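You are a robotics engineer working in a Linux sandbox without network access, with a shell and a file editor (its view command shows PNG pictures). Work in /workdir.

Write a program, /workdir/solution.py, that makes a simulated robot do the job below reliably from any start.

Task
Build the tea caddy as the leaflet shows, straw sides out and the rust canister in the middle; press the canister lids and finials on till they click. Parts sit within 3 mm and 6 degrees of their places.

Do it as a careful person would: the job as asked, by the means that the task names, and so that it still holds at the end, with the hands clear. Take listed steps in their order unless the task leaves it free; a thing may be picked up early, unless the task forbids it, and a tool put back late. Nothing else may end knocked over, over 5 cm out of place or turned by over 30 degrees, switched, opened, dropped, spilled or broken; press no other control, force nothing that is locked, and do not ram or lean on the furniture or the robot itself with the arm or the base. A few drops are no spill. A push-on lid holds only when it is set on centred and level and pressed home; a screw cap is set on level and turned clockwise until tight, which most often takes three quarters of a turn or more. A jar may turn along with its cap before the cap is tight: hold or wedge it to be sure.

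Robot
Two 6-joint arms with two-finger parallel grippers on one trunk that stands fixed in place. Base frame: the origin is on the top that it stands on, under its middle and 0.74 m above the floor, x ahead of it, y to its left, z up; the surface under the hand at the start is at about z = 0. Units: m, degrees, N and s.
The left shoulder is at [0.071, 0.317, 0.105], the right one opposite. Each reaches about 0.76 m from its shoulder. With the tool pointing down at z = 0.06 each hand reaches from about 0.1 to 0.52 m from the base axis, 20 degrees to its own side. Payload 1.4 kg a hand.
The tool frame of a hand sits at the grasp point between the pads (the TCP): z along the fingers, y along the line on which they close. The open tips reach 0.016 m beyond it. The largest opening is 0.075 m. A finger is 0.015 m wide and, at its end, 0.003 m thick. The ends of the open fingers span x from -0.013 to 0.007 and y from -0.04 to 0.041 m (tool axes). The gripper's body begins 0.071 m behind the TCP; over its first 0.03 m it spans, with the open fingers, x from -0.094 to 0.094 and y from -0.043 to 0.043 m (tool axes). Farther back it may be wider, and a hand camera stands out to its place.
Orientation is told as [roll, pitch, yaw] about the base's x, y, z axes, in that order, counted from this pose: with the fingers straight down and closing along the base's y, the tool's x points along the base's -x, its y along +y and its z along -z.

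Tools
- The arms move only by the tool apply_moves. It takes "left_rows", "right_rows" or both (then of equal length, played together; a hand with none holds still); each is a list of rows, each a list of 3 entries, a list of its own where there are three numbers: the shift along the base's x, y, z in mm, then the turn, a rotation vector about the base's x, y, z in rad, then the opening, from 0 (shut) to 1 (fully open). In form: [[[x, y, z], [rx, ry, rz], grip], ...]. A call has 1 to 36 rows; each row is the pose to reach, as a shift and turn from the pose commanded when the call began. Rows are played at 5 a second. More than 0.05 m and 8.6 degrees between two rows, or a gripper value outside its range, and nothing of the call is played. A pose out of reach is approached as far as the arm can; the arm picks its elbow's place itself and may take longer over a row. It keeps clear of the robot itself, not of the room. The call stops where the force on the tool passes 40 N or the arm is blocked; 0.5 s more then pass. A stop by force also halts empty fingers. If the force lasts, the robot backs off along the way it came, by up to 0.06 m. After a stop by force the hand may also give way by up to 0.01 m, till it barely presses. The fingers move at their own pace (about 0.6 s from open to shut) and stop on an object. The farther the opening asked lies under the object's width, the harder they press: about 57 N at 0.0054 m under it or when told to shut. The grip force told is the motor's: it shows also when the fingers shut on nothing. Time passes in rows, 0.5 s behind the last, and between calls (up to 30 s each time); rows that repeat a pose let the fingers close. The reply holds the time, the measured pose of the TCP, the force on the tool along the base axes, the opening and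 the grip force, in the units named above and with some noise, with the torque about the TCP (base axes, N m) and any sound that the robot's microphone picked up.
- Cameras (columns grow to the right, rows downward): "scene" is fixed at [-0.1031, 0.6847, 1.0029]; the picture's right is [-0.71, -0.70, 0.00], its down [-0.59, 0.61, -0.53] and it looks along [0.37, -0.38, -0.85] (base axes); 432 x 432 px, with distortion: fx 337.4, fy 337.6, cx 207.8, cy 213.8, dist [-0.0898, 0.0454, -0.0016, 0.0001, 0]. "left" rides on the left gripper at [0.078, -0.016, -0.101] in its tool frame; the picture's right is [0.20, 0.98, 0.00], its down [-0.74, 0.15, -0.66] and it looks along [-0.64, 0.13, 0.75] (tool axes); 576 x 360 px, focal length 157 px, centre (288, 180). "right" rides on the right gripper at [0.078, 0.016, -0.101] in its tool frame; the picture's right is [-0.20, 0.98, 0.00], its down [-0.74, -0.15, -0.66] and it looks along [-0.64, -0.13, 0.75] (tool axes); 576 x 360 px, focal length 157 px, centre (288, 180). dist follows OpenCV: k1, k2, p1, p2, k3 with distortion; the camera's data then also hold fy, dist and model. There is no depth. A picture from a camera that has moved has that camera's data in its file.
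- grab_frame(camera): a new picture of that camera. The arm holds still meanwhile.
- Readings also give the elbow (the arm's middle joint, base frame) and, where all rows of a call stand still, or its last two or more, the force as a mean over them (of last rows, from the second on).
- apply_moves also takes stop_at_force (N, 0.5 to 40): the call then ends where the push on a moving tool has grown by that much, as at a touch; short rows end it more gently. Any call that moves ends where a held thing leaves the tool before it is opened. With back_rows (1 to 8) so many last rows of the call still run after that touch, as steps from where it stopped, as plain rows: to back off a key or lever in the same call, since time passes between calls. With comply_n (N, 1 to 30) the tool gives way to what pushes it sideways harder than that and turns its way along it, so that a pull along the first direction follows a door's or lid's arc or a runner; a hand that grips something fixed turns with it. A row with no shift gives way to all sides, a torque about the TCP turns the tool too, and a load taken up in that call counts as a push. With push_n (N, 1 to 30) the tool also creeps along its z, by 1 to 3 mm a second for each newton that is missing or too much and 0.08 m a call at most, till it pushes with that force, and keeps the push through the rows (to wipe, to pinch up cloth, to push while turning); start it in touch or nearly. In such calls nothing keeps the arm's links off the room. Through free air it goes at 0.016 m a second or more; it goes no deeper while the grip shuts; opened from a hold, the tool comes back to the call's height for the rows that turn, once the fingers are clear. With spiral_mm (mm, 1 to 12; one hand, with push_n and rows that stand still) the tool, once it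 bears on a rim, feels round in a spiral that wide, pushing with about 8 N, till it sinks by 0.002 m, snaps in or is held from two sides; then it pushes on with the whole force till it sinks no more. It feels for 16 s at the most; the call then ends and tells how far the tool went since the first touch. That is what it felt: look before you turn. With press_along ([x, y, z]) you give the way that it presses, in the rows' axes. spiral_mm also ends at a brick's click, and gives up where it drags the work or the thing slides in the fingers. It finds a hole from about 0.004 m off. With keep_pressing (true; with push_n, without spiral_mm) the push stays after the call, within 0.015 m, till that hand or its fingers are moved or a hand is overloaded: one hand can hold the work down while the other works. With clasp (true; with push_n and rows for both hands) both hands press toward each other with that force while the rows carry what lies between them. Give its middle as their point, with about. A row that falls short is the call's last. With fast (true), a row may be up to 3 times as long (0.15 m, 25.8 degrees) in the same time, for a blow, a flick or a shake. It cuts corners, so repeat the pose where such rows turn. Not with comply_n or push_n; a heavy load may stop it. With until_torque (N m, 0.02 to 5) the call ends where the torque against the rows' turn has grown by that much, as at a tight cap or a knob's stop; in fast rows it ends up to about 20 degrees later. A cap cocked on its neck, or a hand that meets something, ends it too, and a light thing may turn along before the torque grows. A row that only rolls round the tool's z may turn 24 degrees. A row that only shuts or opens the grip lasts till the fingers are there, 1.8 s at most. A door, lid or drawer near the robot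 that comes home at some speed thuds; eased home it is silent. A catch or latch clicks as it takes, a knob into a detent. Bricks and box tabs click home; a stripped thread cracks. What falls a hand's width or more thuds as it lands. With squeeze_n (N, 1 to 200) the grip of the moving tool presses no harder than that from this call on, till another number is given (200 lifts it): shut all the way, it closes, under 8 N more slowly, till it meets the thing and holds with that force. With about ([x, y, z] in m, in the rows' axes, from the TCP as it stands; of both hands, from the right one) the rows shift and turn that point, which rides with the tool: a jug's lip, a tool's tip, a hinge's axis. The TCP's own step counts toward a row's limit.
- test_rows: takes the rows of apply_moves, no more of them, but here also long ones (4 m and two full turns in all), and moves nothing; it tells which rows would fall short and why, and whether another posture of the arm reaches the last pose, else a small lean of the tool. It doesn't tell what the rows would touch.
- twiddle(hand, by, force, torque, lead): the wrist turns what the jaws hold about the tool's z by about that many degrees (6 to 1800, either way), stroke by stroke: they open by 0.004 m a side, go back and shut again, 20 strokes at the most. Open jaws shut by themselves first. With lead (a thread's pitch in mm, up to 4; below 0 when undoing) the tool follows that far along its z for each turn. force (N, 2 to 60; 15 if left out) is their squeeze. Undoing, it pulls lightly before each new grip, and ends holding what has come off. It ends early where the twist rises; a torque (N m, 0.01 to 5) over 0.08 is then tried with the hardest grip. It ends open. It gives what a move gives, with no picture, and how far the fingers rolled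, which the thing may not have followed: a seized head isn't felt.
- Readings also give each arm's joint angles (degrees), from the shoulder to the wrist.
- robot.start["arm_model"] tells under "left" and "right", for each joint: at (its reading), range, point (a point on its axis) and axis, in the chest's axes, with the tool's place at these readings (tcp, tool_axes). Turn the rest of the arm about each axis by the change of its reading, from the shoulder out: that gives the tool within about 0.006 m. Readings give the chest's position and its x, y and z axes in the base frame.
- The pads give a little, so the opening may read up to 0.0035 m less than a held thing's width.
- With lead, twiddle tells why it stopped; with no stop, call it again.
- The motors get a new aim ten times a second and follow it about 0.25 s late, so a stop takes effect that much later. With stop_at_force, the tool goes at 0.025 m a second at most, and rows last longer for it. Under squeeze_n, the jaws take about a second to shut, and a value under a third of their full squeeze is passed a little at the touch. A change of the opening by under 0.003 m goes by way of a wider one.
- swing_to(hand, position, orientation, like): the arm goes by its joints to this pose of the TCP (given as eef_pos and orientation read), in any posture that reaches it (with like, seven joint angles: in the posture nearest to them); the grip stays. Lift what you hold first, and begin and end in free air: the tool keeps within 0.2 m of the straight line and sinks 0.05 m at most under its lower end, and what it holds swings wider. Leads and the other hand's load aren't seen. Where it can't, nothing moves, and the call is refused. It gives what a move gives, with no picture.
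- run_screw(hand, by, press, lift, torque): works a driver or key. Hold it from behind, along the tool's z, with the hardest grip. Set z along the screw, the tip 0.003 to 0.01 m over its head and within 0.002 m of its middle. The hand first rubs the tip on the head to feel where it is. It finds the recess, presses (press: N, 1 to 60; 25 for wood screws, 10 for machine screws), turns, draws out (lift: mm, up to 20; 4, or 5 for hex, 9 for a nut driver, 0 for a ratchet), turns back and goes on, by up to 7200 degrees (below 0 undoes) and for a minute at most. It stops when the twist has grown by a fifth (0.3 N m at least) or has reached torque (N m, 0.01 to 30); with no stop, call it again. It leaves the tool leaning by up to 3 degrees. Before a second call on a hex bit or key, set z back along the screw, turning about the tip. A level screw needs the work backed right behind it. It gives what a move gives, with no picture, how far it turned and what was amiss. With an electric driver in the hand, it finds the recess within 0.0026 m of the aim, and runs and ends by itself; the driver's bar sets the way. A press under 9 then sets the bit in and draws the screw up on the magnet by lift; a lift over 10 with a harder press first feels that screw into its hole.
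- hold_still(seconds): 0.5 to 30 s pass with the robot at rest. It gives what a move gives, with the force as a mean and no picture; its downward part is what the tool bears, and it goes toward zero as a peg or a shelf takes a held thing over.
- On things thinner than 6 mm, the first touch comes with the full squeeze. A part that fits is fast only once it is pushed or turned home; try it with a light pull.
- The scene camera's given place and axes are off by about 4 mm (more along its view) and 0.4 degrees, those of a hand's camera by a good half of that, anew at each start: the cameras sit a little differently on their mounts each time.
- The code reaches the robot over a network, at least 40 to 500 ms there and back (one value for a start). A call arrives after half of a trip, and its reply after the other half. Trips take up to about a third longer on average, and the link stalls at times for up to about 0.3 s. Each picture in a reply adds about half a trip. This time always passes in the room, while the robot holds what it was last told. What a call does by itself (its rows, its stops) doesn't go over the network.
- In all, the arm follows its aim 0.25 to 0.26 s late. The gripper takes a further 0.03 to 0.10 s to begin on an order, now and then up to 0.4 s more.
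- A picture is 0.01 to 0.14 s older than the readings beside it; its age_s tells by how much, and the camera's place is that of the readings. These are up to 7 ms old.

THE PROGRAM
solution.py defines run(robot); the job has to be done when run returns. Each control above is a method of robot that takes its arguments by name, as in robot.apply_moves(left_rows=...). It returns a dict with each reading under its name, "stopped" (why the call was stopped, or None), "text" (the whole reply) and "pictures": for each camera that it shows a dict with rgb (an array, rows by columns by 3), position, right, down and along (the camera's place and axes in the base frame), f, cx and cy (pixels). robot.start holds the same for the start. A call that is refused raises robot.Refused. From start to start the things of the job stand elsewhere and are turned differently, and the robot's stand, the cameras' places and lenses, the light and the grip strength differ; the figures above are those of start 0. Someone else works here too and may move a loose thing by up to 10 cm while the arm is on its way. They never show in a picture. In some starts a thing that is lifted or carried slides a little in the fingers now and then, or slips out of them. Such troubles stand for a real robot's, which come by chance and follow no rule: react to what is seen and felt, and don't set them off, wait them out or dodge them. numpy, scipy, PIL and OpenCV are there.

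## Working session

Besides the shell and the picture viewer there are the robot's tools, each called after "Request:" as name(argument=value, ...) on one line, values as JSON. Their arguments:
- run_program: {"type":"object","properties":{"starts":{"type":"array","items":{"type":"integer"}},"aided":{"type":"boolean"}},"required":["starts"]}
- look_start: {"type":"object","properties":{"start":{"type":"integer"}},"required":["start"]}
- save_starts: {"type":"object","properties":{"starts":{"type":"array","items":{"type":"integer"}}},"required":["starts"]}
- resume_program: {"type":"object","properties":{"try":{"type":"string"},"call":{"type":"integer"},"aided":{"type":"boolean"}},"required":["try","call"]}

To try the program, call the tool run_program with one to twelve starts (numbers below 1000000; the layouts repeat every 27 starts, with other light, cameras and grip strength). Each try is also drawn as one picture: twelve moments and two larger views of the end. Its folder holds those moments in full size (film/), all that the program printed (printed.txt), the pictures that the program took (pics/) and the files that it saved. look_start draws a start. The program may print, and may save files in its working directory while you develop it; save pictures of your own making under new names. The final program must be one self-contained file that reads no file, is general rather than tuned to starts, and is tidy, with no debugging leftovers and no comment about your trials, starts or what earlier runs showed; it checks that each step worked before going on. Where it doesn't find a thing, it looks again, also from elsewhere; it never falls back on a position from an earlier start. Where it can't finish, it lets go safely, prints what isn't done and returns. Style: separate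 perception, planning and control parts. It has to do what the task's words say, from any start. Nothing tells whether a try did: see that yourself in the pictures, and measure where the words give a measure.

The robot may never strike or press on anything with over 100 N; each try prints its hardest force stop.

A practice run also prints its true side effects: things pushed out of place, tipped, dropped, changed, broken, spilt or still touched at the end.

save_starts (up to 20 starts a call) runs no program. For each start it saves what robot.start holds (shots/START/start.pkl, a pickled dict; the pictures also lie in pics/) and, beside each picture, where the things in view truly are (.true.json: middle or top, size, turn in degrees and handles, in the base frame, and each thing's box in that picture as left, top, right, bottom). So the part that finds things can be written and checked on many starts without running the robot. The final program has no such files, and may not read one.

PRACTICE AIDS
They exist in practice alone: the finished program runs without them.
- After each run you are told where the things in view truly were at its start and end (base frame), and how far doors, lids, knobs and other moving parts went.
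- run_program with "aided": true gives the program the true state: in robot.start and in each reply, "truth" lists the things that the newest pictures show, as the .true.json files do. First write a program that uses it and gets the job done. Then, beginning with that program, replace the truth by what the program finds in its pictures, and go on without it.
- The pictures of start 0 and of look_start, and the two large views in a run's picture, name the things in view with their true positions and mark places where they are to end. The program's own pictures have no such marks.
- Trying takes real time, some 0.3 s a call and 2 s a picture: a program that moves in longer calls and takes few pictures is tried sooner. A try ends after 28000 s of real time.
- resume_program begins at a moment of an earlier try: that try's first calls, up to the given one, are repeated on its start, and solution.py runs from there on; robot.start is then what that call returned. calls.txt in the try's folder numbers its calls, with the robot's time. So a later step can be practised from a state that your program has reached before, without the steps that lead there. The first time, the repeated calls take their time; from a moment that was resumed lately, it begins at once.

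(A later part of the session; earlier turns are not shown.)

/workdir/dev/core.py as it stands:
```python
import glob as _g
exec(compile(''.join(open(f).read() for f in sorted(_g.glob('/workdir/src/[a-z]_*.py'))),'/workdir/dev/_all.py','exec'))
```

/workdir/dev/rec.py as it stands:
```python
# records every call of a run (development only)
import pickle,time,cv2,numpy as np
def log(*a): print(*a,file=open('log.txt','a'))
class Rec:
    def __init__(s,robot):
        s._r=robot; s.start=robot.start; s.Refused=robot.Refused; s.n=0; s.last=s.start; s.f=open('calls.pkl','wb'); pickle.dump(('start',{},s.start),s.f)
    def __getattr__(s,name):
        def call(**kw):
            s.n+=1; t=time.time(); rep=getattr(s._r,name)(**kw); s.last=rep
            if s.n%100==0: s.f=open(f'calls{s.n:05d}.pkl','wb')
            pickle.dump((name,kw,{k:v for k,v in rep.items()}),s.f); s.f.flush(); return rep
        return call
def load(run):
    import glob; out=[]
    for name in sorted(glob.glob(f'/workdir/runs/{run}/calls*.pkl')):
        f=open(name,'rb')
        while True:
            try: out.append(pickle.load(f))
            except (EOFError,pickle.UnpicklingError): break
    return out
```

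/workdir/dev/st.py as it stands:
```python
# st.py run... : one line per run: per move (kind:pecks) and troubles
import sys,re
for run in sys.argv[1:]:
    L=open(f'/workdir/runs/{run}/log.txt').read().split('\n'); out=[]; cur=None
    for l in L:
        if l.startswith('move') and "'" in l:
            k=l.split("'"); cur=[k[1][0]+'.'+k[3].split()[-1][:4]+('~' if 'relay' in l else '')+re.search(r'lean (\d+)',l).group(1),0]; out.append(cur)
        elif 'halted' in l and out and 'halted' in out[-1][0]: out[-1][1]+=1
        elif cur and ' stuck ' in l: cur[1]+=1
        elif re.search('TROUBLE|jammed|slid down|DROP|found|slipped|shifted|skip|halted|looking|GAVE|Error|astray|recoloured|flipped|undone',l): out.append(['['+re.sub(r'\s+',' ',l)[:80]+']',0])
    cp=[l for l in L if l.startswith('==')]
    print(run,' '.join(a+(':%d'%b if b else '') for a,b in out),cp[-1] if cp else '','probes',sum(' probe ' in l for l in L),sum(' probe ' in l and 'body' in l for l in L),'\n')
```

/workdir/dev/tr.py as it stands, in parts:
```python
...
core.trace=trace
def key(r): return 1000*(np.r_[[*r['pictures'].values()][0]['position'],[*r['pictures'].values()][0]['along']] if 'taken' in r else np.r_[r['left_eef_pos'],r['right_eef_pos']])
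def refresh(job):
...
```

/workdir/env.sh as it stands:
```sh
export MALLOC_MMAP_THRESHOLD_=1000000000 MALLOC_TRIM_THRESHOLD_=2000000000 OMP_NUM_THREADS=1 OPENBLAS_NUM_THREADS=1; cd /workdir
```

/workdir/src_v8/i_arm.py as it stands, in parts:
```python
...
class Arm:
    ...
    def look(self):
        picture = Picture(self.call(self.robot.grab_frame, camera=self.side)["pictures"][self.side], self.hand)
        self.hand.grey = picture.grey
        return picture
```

```bash
cd /workdir; . ./env.sh; python dev/st.py 035_start48 035_start57 035_start58 035_start60 | cut -c1-2600; cat dev/pv.py
```

```text
035_start48 [26 found 23] l.cani0 [42 DROP teal canister at [257.0 399.1 124.1]] [44 TROUBLE the teal canister is not where it was] [56 found again teal canister at [192.1 416.6 20.1] from [258.1 399.2]] l.cani~50 l.cani0 [256 shifted? plinth False] [256 shifted? plinth False] [256 shifted? plinth False] [256 TROUBLE the plinth is not where it was] [263 found again plinth at [339.4 284.9 1.1] from [346.0 230.9]] l.cani30 l.cani15 l.lid15 l.lid10 r.lid~35 l.lid0 l.post5 [514 DROP post at [294.0 385.0 105.1]] [516 TROUBLE the post is not where it was] [523 found again post at [274.7 427.3 11.7] from [292.4 383.6]] l.post5 l.post10 l.post15 l.post~55 l.post5 l.pane5 [968 DROP short panel at [362.0 397.5 78.3]] [970 TROUBLE the short panel is not where it was] [GAVE UP the short panel is nowhere to be seen] [undone ['short panels', 'long panels', 'collar', 'finials', 'sunburst lid']] == checkpoint 954 t=808 cpu=153 real=1432 probes 507 63 

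035_start57 [26 found 23] l.cani5 [45 DROP teal canister at [395.6 641.7 113.8]] [47 TROUBLE the teal canister is not where it was] [55 found again teal canister at [434.8 687.0 0.1] from [395.4 641.4]] l.cani20 [60 shifted? teal canister False] [60 shifted? teal canister False] [60 shifted? teal canister False] l.cani~45 l.cani0 l.cani0 r.lid~0 l.lid0 r.lid~0 l.lid0:1 r.lid~10 l.lid0:4 l.post5:1 l.post5 [445 DROP post at [408.0 256.5 89.5]] [447 TROUBLE the post is not where it was] [455 found again post at [428.7 261.7 11.7] from [406.5 255.3]] l.post5:1 l.post~40 l.post5:1 l.post~90 l.post~135 l.post170:1 l.pane5 [2181 DROP short panel at [304.5 427.3 101.5]] [2183 TROUBLE the short panel is not where it was] [GAVE UP the short panel is nowhere to be seen] [undone ['short panels', 'long panels', 'collar', 'finials', 'sunburst lid']] == checkpoint 2167 t=1164 cpu=257 real=2301 probes 1548 461 

035_start58 [26 found 23] l.cani10 [43 DROP teal canister at [365.4 670.1 114.9]] [45 TROUBLE the teal canister is not where it was] [52 found again teal canister at [418.6 704.4 0.9] from [365.3 669.3]] l.cani15:1 l.cani20 l.cani0 l.lid0:2 r.lid~0 l.lid5:8 r.lid~10 l.lid5 l.post5 [394 DROP post at [337.7 332.0 115.7]] [396 TROUBLE the post is not where it was] [GAVE UP the post is nowhere to be seen] [undone ['posts', 'short panels', 'long panels', 'collar', 'finials', 'sunburst l] == checkpoint 374 t=552 cpu=85 real=933 probes 3 0 

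035_start60 [26 found 23] l.cani~35 [55 DROP teal canister at [514.3 573.1 111.6]] [57 TROUBLE the teal canister is not where it was] [GAVE UP the teal canister is nowhere to be seen] [undone ['canisters', 'canisters', 'canisters', 'canister lids', 'posts', 'short ] == checkpoint 26 t=59 cpu=35 real=128 probes 11 3 

# pv.py run n n ... : raw pictures of calls, and the hand's path
from dv import *
from rec import load
C=load(sys.argv[1]); off=int(open(f'/workdir/runs/{sys.argv[1]}/log.txt').readline().split('/cp')[1].split('.')[0]) if 'resuming' in open(f'/workdir/runs/{sys.argv[1]}/log.txt').readline() else 0
ims=[]
for n in map(int,sys.argv[2:]):
    im=[*C[n-off][2]['pictures'].values()][0]['rgb'][::-1,::-1,::-1]; im=np.ascontiguousarray(((im/255.)**.75*255).astype(np.uint8)); cv2.putText(im,str(n),(3,14),0,.5,(0,255,255),1); ims.append(im)
tile(ims,3,'/workdir/v/a.png')
```

```bash
cd /workdir; . ./env.sh; cat > dev/nv.py <<'EOF'
# nv.py run:call:x,y,z ... : crops round a point from the next pictures after a call
from dv import *
from rec import load
rows=[]
for a in sys.argv[1:]:
    run,n,pt=a.split(':'); C=load(run); pt=np.array(eval(pt))/1000; tiles=[]
    l=open(f'/workdir/runs/{run}/log.txt').readline(); off=int(l.split('/cp')[1].split('.')[0]) if 'resuming' in l else 0
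    for i in range(int(n)-off,len(C)):
        if C[i][0]=='grab_frame' and len(tiles)<5:
            s=[*C[i][2]['pictures'].values()][0]; d=pt-s['position']; q=np.array([d@s['right'],d@s['down'],d@s['along']]); c=q[:2]/q[2]*s['f']+(s['cx'],s['cy'])
            H=int(np.clip(0.085*s['f']/q[2],35,110)); K=170/H
            M=np.array([[K,0,(H-c[0])*K],[0,K,(H-c[1])*K]]); t=cv2.warpAffine(((s['rgb']/255.)**.8*255).astype(np.uint8),M,(340,340),flags=cv2.INTER_CUBIC).copy()
            cv2.putText(t,str(i+off),(5,20),0,.6,(255,255,0),2); tiles.append(t)
    rows.append(np.hstack(tiles+[tiles[0]*0]*(5-len(tiles))))
cv2.imwrite('/workdir/v/a.png',np.vstack(rows)[...,::-1])
EOF
python dev/nv.py 035_start48:970:330,434,12 035_start57:2183:301,427,30 035_start58:396:335,331,48 035_start60:57:489,577,28
```

```text
(no output)
```

View /workdir/v/a.png

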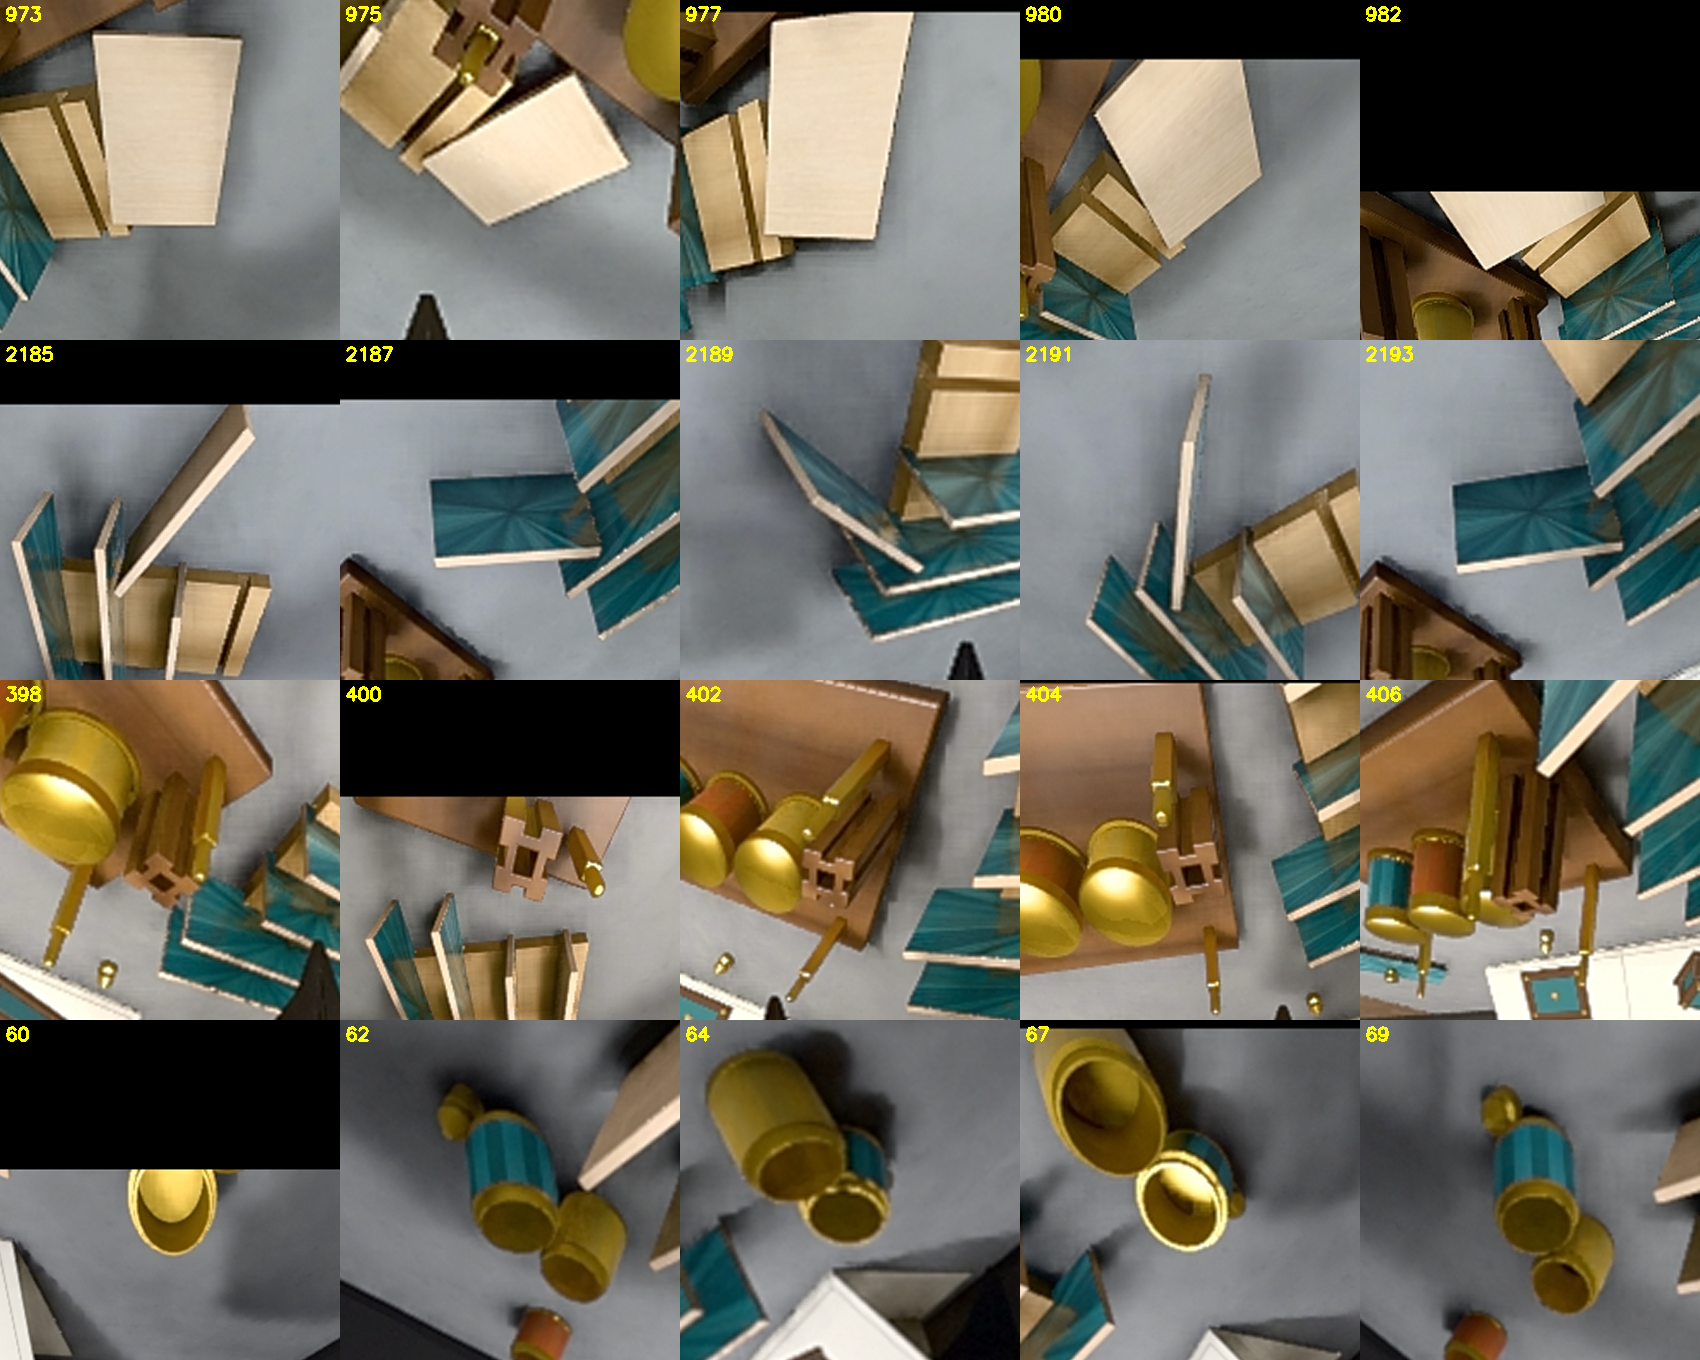

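```bash
cd /workdir; sed -n 1,268p src/a_base.py; cat src/g_room.py
```

```text
"""Builds the tea caddy with two soft arms, guided by the cameras on their hands.

The file has six parts: geometry, shapes of the things, kinematics, perception,
planning, control, and at the end the job itself. Lengths are metres and angles
radians, except in the tables of shapes, which are in millimetres.
"""
import contextlib
import functools
import itertools
import re

import cv2
import numpy as np
from scipy.spatial.transform import Rotation

MM = 0.001
DEG = np.pi / 180


# =============================================================================
# Geometry
# =============================================================================

def skew(v):
    return np.array([[0, -v[2], v[1]], [v[2], 0, -v[0]], [-v[1], v[0], 0]])


def turn(vector):
    """The rotation matrix of a rotation vector."""
    angle = np.linalg.norm(vector)
    k = skew(np.divide(vector, max(angle, 1e-12)))
    return np.eye(3) + np.sin(angle) * k + (1 - np.cos(angle)) * k @ k


def turn_of(matrix):
    return Rotation.from_matrix(matrix).as_rotvec()


def frame(rotation=np.eye(3), place=(0, 0, 0)):
    pose = np.eye(4)
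    pose[:3, :3], pose[:3, 3] = rotation, place
    return pose


def upright(x=0.0, y=0.0, z=0.0, yaw=0.0):
    return frame(turn([0, 0, yaw]), (x, y, z))


def inverse(pose):
    return frame(pose[:3, :3].T, -pose[:3, :3].T @ pose[:3, 3])


def apply(pose, points):
    return np.asarray(points) @ pose[:3, :3].T + pose[:3, 3]


def nudged(pose, step):
    """The pose shifted by step[:3] and turned by step[3:] about its own origin."""
    return frame(turn(step[3:]) @ pose[:3, :3], pose[:3, 3] + step[:3])


def gap(start, goal):
    """The step that nudges one pose onto another."""
    return np.r_[goal[:3, 3] - start[:3, 3], turn_of(goal[:3, :3] @ start[:3, :3].T)]


def raised(poses, height):
    poses = poses.copy()
    poses[..., 2, 3] += height
    return poses


def pivot(point):
    """Maps a step about this point to the same motion told about the origin."""
    matrix = np.eye(6)
    matrix[:3, 3:] = skew(point)
    return matrix


def in_axes(pose):
    """Maps a step in the pose's own axes to the same motion told about the origin."""
    return pivot(pose[:3, 3]) @ np.kron(np.eye(2), pose[:3, :3])


def yaw_of(pose):
    return np.arctan2(pose[1, 0], pose[0, 0])


def wrap(angle, period=2 * np.pi):
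    return (angle + period / 2) % period - period / 2


def unit(vectors):
    return vectors / np.maximum(np.linalg.norm(vectors, axis=-1, keepdims=True), 1e-12)


def size(vector):
    return float(np.linalg.norm(vector))


FINGERS_DOWN = np.diag([-1.0, 1.0, -1.0])


class Solid:
    """A convex solid, the meet of the half-spaces normals . x <= offsets."""
    bore = 0.0

    def hit(self, eye, rays):
        """Which rays hit the solid, how far off, and the surface's normal there."""
        slope = rays @ self.normals.T
        crossing = (self.offsets - self.normals @ eye) / np.where(abs(slope) < 1e-9, 1e-9, slope)
        entries = np.where(slope <= -1e-9, crossing, -9.0)
        near, normal = entries.max(1), self.normals[entries.argmax(1)]
        far = np.where(slope > -1e-9, crossing, 9.0).min(1)
        if self.bore:
            start, flat = (eye - self.centre)[:2], rays[:, :2]
            a, b = (flat * flat).sum(1) + 1e-12, flat @ start
            root = np.sqrt(np.maximum(b * b - a * (start @ start - self.bore ** 2), 0))
            wall = (root - b) / a
            hollow = ((-root - b) / a < near) & (near < wall)
            near = np.where(hollow, wall, near)
            inward = np.c_[-(start + flat * wall[:, None]) / self.bore, np.zeros(len(rays))]
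            normal = np.where(hollow[:, None], inward, normal)
        return (near < far) & (near > 0), near, normal


def corner_distance(beyond):
    """The distance from a solid, given the distances beyond its square-set faces; below 0 inside."""
    return np.linalg.norm(np.maximum(beyond, 0), axis=-1) + np.minimum(beyond.max(-1), 0)


def along(a, b, step):
    """Evenly spread points on a straight edge, and its direction at each."""
    count = max(1, round(size(b - a) / step))
    return a + np.outer((np.arange(count) + 0.5) / count, b - a), np.tile(unit(b - a), (count, 1))


class Block(Solid):
    """A box, or a wedge between two level rectangles (x0, x1, y0, y1), in mm."""
    EDGES = [(i, (i + 1) % 4, 4, i) for i in range(4)] + [(i + 4, (i + 1) % 4 + 4, 5, i) for i in range(4)] \
        + [(i, i + 4, (i - 1) % 4, i) for i in range(4)]

    def __init__(self, stuff, z0, z1, low, high=None, traced=True):
        self.stuff, self.traced = stuff, traced
        c = np.array([(r[i], r[j], z) for r, z in ((low, z0), (high or low, z1))
                      for i, j in ((0, 2), (1, 2), (1, 3), (0, 3))]) * MM
        sides = [unit(np.cross(c[(i + 1) % 4] - c[i], c[i + 4] - c[i])) for i in range(4)]
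        self.corners, self.normals = c, np.array(sides + [(0, 0, -1), (0, 0, 1)])
        self.offsets = (self.normals * c[[0, 1, 2, 3, 0, 4]]).sum(1)
        self.centre = c.mean(0)
        self.radius = np.linalg.norm(c - self.centre, axis=1).max()

    def distance(self, points):
        return corner_distance(points @ self.normals.T - self.offsets)

    def edges(self, eye, step):
        facing = self.normals @ eye > self.offsets
        return [along(self.corners[a], self.corners[b], step)
                for a, b, f, g in self.EDGES if facing[f] or facing[g]]


class Round(Solid):
    """An upright cylinder, tube or cut cone, in mm."""

    def __init__(self, stuff, z0, z1, r0, r1=None, at=(0, 0), bore=0.0, traced=True):
        self.stuff, self.traced, self.bore = stuff, traced, bore * MM
        self.z, self.r = np.array([z0, z1]) * MM, np.array([r0, r1 or r0]) * MM
        self.foot = np.r_[at, 0] * MM
        self.taper = (self.r[0] - self.r[1]) / (self.z[1] - self.z[0])
        angles = np.arange(24) * np.pi / 12
        sides = unit(np.c_[np.cos(angles), np.sin(angles), np.full(24, self.taper)])
        reach = (self.r[0] + self.taper * self.z[0]) / np.hypot(1, self.taper)
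        self.normals = np.vstack([sides, (0, 0, -1), (0, 0, 1)])
        self.offsets = np.r_[reach + sides @ self.foot, -self.z[0], self.z[1]]
        self.centre = self.foot + (0, 0, self.z.mean())
        self.radius = 1.02 * np.hypot(self.r.max(), (self.z[1] - self.z[0]) / 2)

    def distance(self, points):
        z = points[..., 2]
        wall = np.linalg.norm(points[..., :2] - self.foot[:2], axis=-1) - self.r[0] + self.taper * (z - self.z[0])
        return corner_distance(np.stack([wall / np.hypot(1, self.taper), self.z[0] - z, z - self.z[1]], -1))

    def edges(self, eye, step):
        found = []
        for z, r in list(zip(self.z, self.r)) + [(z, self.bore) for z in self.z if self.bore]:
            count = max(6, int(2 * np.pi * r / step))
            a = (np.arange(count) + 0.5) * 2 * np.pi / count
            found.append((self.foot + np.c_[r * np.cos(a), r * np.sin(a), np.full(count, z)],
                          np.c_[-np.sin(a), np.cos(a), np.zeros(count)]))
        eye = eye - self.foot
        graze = (self.r[0] - self.taper * (eye[2] - self.z[0])) / max(size(eye[:2]), 1e-9)
        for side in (-1, 1) if abs(graze) < 1 else ():
            a = np.arctan2(eye[1], eye[0]) + side * np.arccos(graze)
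            ends = self.foot + np.c_[self.r * np.cos(a), self.r * np.sin(a), self.z]
            found.append(along(ends[0], ends[1], step))
        return found


class Shifted:
    """A solid at another pose."""

    def __init__(self, solid, pose):
        self.solid, self.pose, self.back = solid, pose, inverse(pose)
        self.stuff, self.traced, self.centre, self.radius = solid.stuff, solid.traced, apply(pose, solid.centre), solid.radius

    def hit(self, eye, rays):
        hits, near, normal = self.solid.hit(apply(self.back, eye), rays @ self.pose[:3, :3])
        return hits, near, normal @ self.back[:3, :3]

    def distance(self, points):
        return self.solid.distance(apply(self.back, points))

    def edges(self, eye, step):
        return [(apply(self.pose, points), tangents @ self.back[:3, :3])
                for points, tangents in self.solid.edges(apply(self.back, eye), step)]


class Shape:
    """Solids that move as one: those that are seen, and plainer ones to keep clear of."""

    def __init__(self, solids, hull=None):
        self.solids, self.hull = solids, hull or solids
        centres = np.array([s.centre for s in solids])
        self.centre = (centres.min(0) + centres.max(0)) / 2
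        self.radius = max(size(s.centre - self.centre) + s.radius for s in solids + self.hull)

    def balls(self):
        """Small balls (x, y, z, radius) that fill the shape."""
        cell = max(2 * MM, self.radius / 35)
        axes = (np.arange(middle - self.radius, middle + self.radius, cell) for middle in self.centre)
        grid = np.stack(np.meshgrid(*axes), -1).reshape(-1, 3)
        inside = grid[np.min([solid.distance(grid) for solid in self.hull], 0) < 0]
        cells = np.unique((inside - inside.min(0)) // (3.97 * max(cell, 2.5 * MM)), axis=0, return_inverse=True)[1].ravel()
        centres = np.transpose([np.bincount(cells, axis) for axis in inside.T]) / np.bincount(cells)[:, None]
        depths = -np.min([solid.distance(centres) for solid in self.hull], 0)
        return np.c_[centres, np.clip(depths + 1.5 * MM, 3 * MM, 7 * MM)]


def as_one(placed):
    """The shape that (pose, shape) pairs make together."""
    return Shape([Shifted(solid, pose) for pose, shape in placed for solid in shape.solids],
                 [Shifted(solid, pose) for pose, shape in placed for solid in shape.hull])


def cast(eye, rays, placed):
    """Traces rays through (pose, shape) pairs: depth, stuff, normal and index of what each hits."""
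    count = len(rays)
    depth, stuff = np.full(count, 9.0), np.zeros(count, int)
    normal, owner = np.zeros((count, 3)), np.full(count, -1)
    for index, (pose, shape) in enumerate(placed):
        chosen = grazing(apply(pose, shape.centre) - eye, shape.radius, rays)
        start, local = (eye - pose[:3, 3]) @ pose[:3, :3], rays[chosen] @ pose[:3, :3]
        for solid in shape.solids if len(chosen) else ():
            close = grazing(solid.centre - start, solid.radius, local)
            if len(close):
                hits, near, facing = solid.hit(start, local[close])
                hits &= near < depth[chosen[close]]
                close = chosen[close[hits]]
                depth[close], stuff[close], owner[close] = near[hits], solid.stuff, index
                normal[close] = facing[hits] @ pose[:3, :3].T
    return depth, stuff, normal, owner


def grazing(centre, radius, rays):
    """The indices of the rays from the origin that pass through a ball."""
    beyond = centre @ centre - radius ** 2
    return np.flatnonzero(rays @ centre > (np.sqrt(beyond) if beyond > 0 else -9))


# =============================================================================
# Planning: keeping clear of things on the way
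# =============================================================================

def hand_balls(side, width):
    """Balls (x, y, z, radius) in the tool's axes that fill the hand, opened to this width, and its camera."""
    half, balls = width / MM / 2, []
    levels, *columns = np.transpose(FINGER)
    for z in (14.8, 12, 8, 4, 0, -5, -10, -16, -23, -30, -38, -46, -55):
        back, front, thick = (np.interp(z, levels, column) for column in columns)
        radius, count = thick / 2, min(6, 1 + int(np.ceil((front - back - thick) / max(thick, 4))))
        balls += [(x, way * (half + radius), z, radius + max(0, -z / 25))
                  for x in np.linspace(back + radius, front - radius, count) for way in (1, -1)]
    span = max(30, half + 12)
    balls += [(x, y, -78, 22) for x in (-80, -56, -32, -8) for y in np.linspace(-span, span, 4)]
    lens = -1 if side == "left" else 1
    balls += [(-44, 0, -115, 38), (-44, 0, -160, 42), (87, 18 * lens, -111, 21), (55, 12 * lens, -124, 18), (20, 0, -128, 20)]
    return np.array(balls) * MM


def body_of(hand, angles):
    """An arm in some posture as (pose, shape) pairs, for the other arm to keep clear of."""
    (tool,), (joints,) = hand.poses_at(angles)
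    spots = np.vstack([np.linspace(joints[i], joints[i + 1], 4) for i in (1, 2)])
    return [(tool, OTHER_HAND)] + [(upright(*spot), LINK) for spot in spots]


class Room:
    """What one arm has to keep clear of, as things stand now."""
    MARGIN = 0.015

    def __init__(self, scene, hand, width, load=None, without=(), extra=()):
        self.hand, self.balls = hand, hand_balls(hand.side, width)
        self.tips = (self.balls[:, 2] > -0.012).sum()
        if load:
            cargo = load.shape.balls
            self.balls = np.vstack([self.balls, np.c_[apply(load.local, cargo[:, :3]), cargo[:, 3]]])
        self.placed = [(thing.pose, thing.shape) for thing in scene.things if thing is not load and thing not in without]
        self.placed += [*scene.trunk, *scene.walls, *extra]

    def clearance(self, angles):
        """The least distance of the arm from anything, for each set of joint angles; far is told as 0.03."""
        tools, joints = self.hand.poses_at(angles)
        links = [joints[:, a] + share * (joints[:, b] - joints[:, a])
                 for a, b, shares in ((1, 2, (0.5, 0.75)), (2, 3, (0, 0.25, 0.5, 0.75, 1)), (3, 4, (1,))) for share in shares]
        points = np.concatenate([self.balls[:, :3] @ tools[:, :3, :3].transpose(0, 2, 1) + tools[:, None, :3, 3],
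                                 np.stack(links, 1)], 1).reshape(-1, 3)
        radii = np.tile(np.r_[self.balls[:, 3], np.full(len(links), 0.04)], len(tools))
        leeway = np.tile(0.006 * (np.arange(len(radii) // len(tools)) < self.tips), len(tools))
        least = np.minimum(points[:, 2] - radii + leeway, 0.03)
        for pose, shape in self.placed:
            offsets = points - apply(pose, shape.centre)
            close = np.flatnonzero(np.einsum("ij,ij->i", offsets, offsets) < (shape.radius + radii + 0.03) ** 2)
            local = apply(inverse(pose), points[close])
            for solid in shape.hull if len(close) else ():
                least[close] = np.minimum(least[close], solid.distance(local) - radii[close])
        return least.reshape(len(tools), -1).min(1)

    def reluctance(self, angles):
        """A cost of postures like those where the arm has been held up before."""
        return 4 * np.log1p(sum(np.exp(-((angles - other) ** 2).sum(1) / (20 * DEG) ** 2) for other in self.hand.refused))

    def lofted(self, angles, height):
        """The posture with the tool raised to this height, leant outward and drawn in no more than it has to be."""
        pose = self.hand.poses_at(angles)[0][0]
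        if pose[2, 3] >= height:
            return angles
        out = np.r_[unit(pose[:2, 3] - self.hand.chain.foot), 0]
        ways = sorted(itertools.product(range(0, 65, 5), range(0, 200, 20)), key=lambda way: way[0] + way[1] / 2)
        poses = [nudged(pose, np.r_[-out * inward * MM, np.cross(out, (0, 0, lean * DEG))]) for lean, inward in ways]
        postures, margins = self.hand.angles_for(raised(np.array(poses), height - pose[2, 3]))
        enough = min(2 * DEG, self.hand.chain.slack(angles) - 0.5 * DEG)
        return postures[np.argmax(margins > enough)] if margins.max() > enough else angles

    def shortfall(self, corners):
        """By how much a way through these postures comes too close to things; near its ends less room is asked."""
        path = joined(self.hand, corners, 0.012, 4 * DEG)
        room, places = self.clearance(path), self.hand.poses_at(path)[0][:, :3, 3]
        ends = [np.clip(room[i], worst, 0.004) - 0.001 + 0.2 * np.linalg.norm(places - places[i], axis=1)
                for i, worst in ((0, -1), (-1, -0.003))]
        return (np.minimum(self.MARGIN, np.minimum(*ends)) - room).max()

    def way_to(self, goal):
        """The postures to pass through on a clear way from where the arm is, or None."""
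        start, best = self.hand.angles, (0.008, None)
        heights = (0, 0.11, 0.15, 0.19, 0.24, 0.3)
        ups, downs = ([self.lofted(end, height) for height in heights] for end in (start, goal))
        ways = [[start, ups[i], downs[j], goal] for i, j in
                sorted(itertools.product(range(6), repeat=2), key=lambda pair: sum(pair) + 2 * abs(pair[0] - pair[1]))]
        ways += [[start, ups[i], ups[j], np.r_[ups[j][0], DRAWN_IN, ups[j][5]], np.r_[downs[j][0], DRAWN_IN, downs[j][5]],
                  downs[j], downs[k], goal] for i, j, k in ((3, 3, 3), (1, 3, 1), (0, 0, 0), (1, 4, 3), (3, 4, 1), (2, 5, 2))]
        tried = set()
        for way in ways:
            way = [b for a, b in zip([None] + way, way) if a is None or size(a - b) > 1e-6]
            if np.array(way).tobytes() not in tried:
                tried.add(np.array(way).tobytes())
                best = min(best, (self.shortfall(way), way), key=lambda found: found[0])
                if best[0] <= 0:
                    break
        return best[1]


def viewpoints(room, spot, count, draws):
    """Clear postures from which the camera has a spot in plain view, each from another side."""
    hand = room.hand
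    postures = draws.uniform((-115, -30, 55, 25, 40, -110), (115, 35, 120, 82, 140, 110), (5000, 6)) * DEG
    tools = hand.poses_at(postures)[0]
    eyes = tools[:, :3, :3] @ hand.camera.local[:3, 3] + tools[:, :3, 3]
    aside = np.arccos((unit(spot - eyes) * (tools[:, :3, :3] @ unit(np.array([-0.2, 0, 1])))).sum(1))
    costs = np.linalg.norm(spot - eyes, axis=1) + 0.5 * np.maximum(aside - 15 * DEG, 0) + 0.02 * abs(postures - hand.angles).max(1)
    best = [i for i in np.argsort(costs)[:600] if hand.chain.slack(postures[i]) > 3 * DEG]
    best = np.array(best)[room.clearance(postures[best]) > 0.02]
    chosen = []
    for _ in range(count if len(best) else 0):
        chosen.append(best[costs[best].argmin()])
        costs += np.maximum(0.16 - np.linalg.norm(eyes - eyes[chosen[-1]], axis=1), 0) * 1.5
    return postures[chosen]


DRAWN_IN = np.array([-25, 95, 75, 90]) * DEG


def joined(hand, corners, length, angle):
    """Postures along straight lines between joint angles, so close that the tool moves and turns at most so much."""
    path = [corners[0]]
    for start, end in zip(corners, corners[1:]):
        tools = hand.chain.forward(np.linspace(start, end, 9))[0]
        shifts = np.linalg.norm(np.diff(tools[:, :3, 3], axis=0), axis=1)
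        turns = Rotation.from_matrix(tools[1:, :3, :3] @ tools[:-1, :3, :3].transpose(0, 2, 1)).magnitude()
        count = int(np.ceil(8 * max(shifts.max() / length, turns.max() / angle, 0.01)))
        path += list(np.linspace(start, end, count + 1)[1:])


def straight(start, end, length, angle=3 * DEG):
    """Poses along a straight line, without its start."""
    step = gap(start, end)
    count = int(np.ceil(max(size(step[:3]) / length, size(step[3:]) / angle, 0.01)))
    return np.array([nudged(start, step * (i + 1) / count) for i in range(count)])
```

```bash
cd /workdir; cat dev/again.py; cat dev/rec.py; cat dev/core.py; sed -n 1,40p dev/dv.py; for r in 48 57 58 60; do grep -E "^== check|DROP" runs/035_start$r/log.txt | grep -B1 DROP | grep -v '^--' | cut -c1-60; done
```

```text
# replays a run from the checkpoint before call n, up to the picture of call n: job, arm, picture (not yet fitted)
from pj import *
from rec import load
class Stop(BaseException): pass
class Tape:
    Refused=KeyError
    def __init__(s,C,n,off): s.C,s.n,s.off=C,n,off
    def __getattr__(s,name):
        if name.startswith('__'): raise AttributeError(name)
        def call(**kw):
            s.n+=1; nm,_,rep=s.C[s.n-s.off]; assert nm==name,(s.n,nm,name); return rep
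        return call
def upto(run,n):
    L=open(f'/workdir/runs/{run}/log.txt').readline(); off=int(L.split('/cp')[1].split('.')[0]) if 'resuming' in L else 0
    k=max(m for m in (int(f.split('/cp')[1][:-4]) for f in glob.glob(f'/workdir/runs/{run}/cp*.pkl')) if m<n)
    job=job_of(run,k); R=tr.R=Tape(load(run),k,off); got=[]
    for a in job.arms.values(): a.robot=R; a.hand.probe=a.probe
    look=Arm.look
    def hook(self):
        p=look(self)
        if R.n>=n: got.extend([self,p]); raise Stop
        return p
    Arm.look=hook
    try: job.build()
    except Stop: pass
    finally: Arm.look=look
    return job,*got
# records every call of a run (development only)
import pickle,time,cv2,numpy as np
def log(*a): print(*a,file=open('log.txt','a'))
class Rec:
    def __init__(s,robot):
        s._r=robot; s.start=robot.start; s.Refused=robot.Refused; s.n=0; s.last=s.start; s.f=open('calls.pkl','wb'); pickle.dump(('start',{},s.start),s.f)
    def __getattr__(s,name):
        def call(**kw):
            s.n+=1; t=time.time(); rep=getattr(s._r,name)(**kw); s.last=rep
            if s.n%100==0: s.f=open(f'calls{s.n:05d}.pkl','wb')
            pickle.dump((name,kw,{k:v for k,v in rep.items()}),s.f); s.f.flush(); return rep
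        return call
def load(run):
    import glob; out=[]
    for name in sorted(glob.glob(f'/workdir/runs/{run}/calls*.pkl')):
        f=open(name,'rb')
        while True:
            try: out.append(pickle.load(f))
            except (EOFError,pickle.UnpicklingError): break
    return out
import glob as _g
exec(compile(''.join(open(f).read() for f in sorted(_g.glob('/workdir/src/[a-z]_*.py'))),'/workdir/dev/_all.py','exec'))
# development helpers
import sys; sys.path.insert(0,'/workdir/dev')
from core import *
import pickle,time
np.set_printoptions(linewidth=220,suppress=True,precision=2)
def tile(ims,cols,path):
    H=max(i.shape[0] for i in ims); W=max(i.shape[1] for i in ims); o=np.zeros((H*((len(ims)+cols-1)//cols),W*cols,3),np.uint8)
    for k,i in enumerate(ims): o[(k//cols)*H:(k//cols)*H+i.shape[0],(k%cols)*W:(k%cols)*W+i.shape[1]]=i
    cv2.imwrite(path,o)
def overlay(scene,pic,scale=2,around=None,half=40,things=None,label=''):
    im=np.clip((pic.image[...,::-1]/255.)**0.7*255,0,255).astype(np.uint8)
    im=cv2.resize(im,None,fx=scale,fy=scale,interpolation=cv2.INTER_CUBIC); lens=inverse(pic.hand.camera.pose)
    for t in things or scene.bodies(pic):
        try: o=scene.outline(pic,t)
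        except Exception as e: continue
        if not len(o): continue
        off,cl=o.match(lens@t.pose,1.5)
        for uv,c,f in zip(pic.project(apply(lens@t.pose,o.points)),cl,off):
            p=((uv+.5)*scale-.5).round().astype(int)
            cv2.rectangle(im,tuple(p),tuple(p+(1 if scale>3 else 0)),(0,255,0) if c>0.15 and abs(f)<.9 else (255,0,255),-1)
    if around is not None:
        u,v=pic.project(apply(lens,around)).astype(int); u=np.clip(u,half,576-half); v=np.clip(v,half,360-half); im=im[(v-half)*scale:(v+half)*scale,(u-half)*scale:(u+half)*scale]
    im=np.ascontiguousarray(im[::-1,::-1]); cv2.putText(im,label,(3,14),0,.45,(0,255,255),1); return im
def fake_reply(e,side):
    return {side+'_orientation':Rotation.from_matrix(e['R']@FINGERS_DOWN).as_euler('xyz',degrees=True),side+'_eef_pos':e['p'],side+'_gripper_width':e['w']}
def truth_pose(t): return upright(*t['centre'][:2],t['foot_top_z'][0],t['yaw']*DEG)
== checkpoint 26 t=61 cpu=31 real=124
42 DROP teal canister at [257.0 399.1 124.1]
== checkpoint 496 t=522 cpu=107 real=893
514 DROP post at [294.0 385.0 105.1]
== checkpoint 954 t=808 cpu=153 real=1432
968 DROP short panel at [362.0 397.5  78.3]
== checkpoint 26 t=60 cpu=31 real=127
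45 DROP teal canister at [395.6 641.7 113.8]
== checkpoint 429 t=622 cpu=98 real=1025
445 DROP post at [408.0 256.5  89.5]
== checkpoint 2167 t=1164 cpu=257 real=2301
2181 DROP short panel at [304.5 427.3 101.5]
== checkpoint 26 t=60 cpu=31 real=127
43 DROP teal canister at [365.4 670.1 114.9]
== checkpoint 374 t=552 cpu=85 real=933
394 DROP post at [337.7 332.0 115.7]
== checkpoint 26 t=59 cpu=35 real=128
55 DROP teal canister at [514.3 573.1 111.6]
```

```bash
cd /workdir; cat env.sh; ls; ls src dev; wc -l src/*.py; diff -r src src_v8 && echo same
```

```text
export MALLOC_MMAP_THRESHOLD_=1000000000 MALLOC_TRIM_THRESHOLD_=2000000000 OMP_NUM_THREADS=1 OPENBLAS_NUM_THREADS=1; cd /workdir
built_v8.py
dev
env.sh
pics
runs
shots
solution.py
src
src_v2
src_v3
src_v4
src_v5
src_v6
src_v7
src_v8
start0
stats.py
v
vr.py
vv.py
dev:
G.pkl
__pycache__
again.py
ba.py
ba2.py
build.py
calls.py
cl.py
collect2.py
core.py
crops.py
cs.py
d1.py
d2.py
dv.py
ed.py
ex.py
fa.py
fa2.py
fb.py
fc.py
fd.py
fg.py
fric1.py
fric2.py
geo.py
jt.py
kin.py
ko.py
ko2.py
ko3.py
ko4.py
ks.py
lf.py
lg.sh
nv.py
ov.py
pj.py
pl.py
pshapes.py
pv.py
rec.py
rp.py
st.py
sv.py
t1.py
t10.py
t11.py
t12.py
t13.py
t14.py
t15.py
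t2.py
t20.py
t21.py
t22.py
t23.py
t24.py
t25.py
t3.py
t37.py
t38.py
t39.py
t4.py
t40.py
t41.py
t42.py
t43.py
t44.py
t45.py
t46.py
t47.py
t48.py
t49.py
t5.py
t6.py
t7.py
t8.py
t9.py
tr.py
tx.py
views.py
vw.py
why.py

src:
a_base.py
b_shapes.py
b_thekinds.py
c_kin.py
d_see.py
e_scene.py
f_find.py
g_room.py
h_plan.py
i_arm.py
j_hands.py
k_job.py
   268 src/a_base.py
    82 src/b_shapes.py
    97 src/b_thekinds.py
    71 src/c_kin.py
   199 src/d_see.py
   294 src/e_scene.py
   164 src/f_find.py
   141 src/g_room.py
   315 src/h_plan.py
   175 src/i_arm.py
   256 src/j_hands.py
   261 src/k_job.py
  2323 total
same
```

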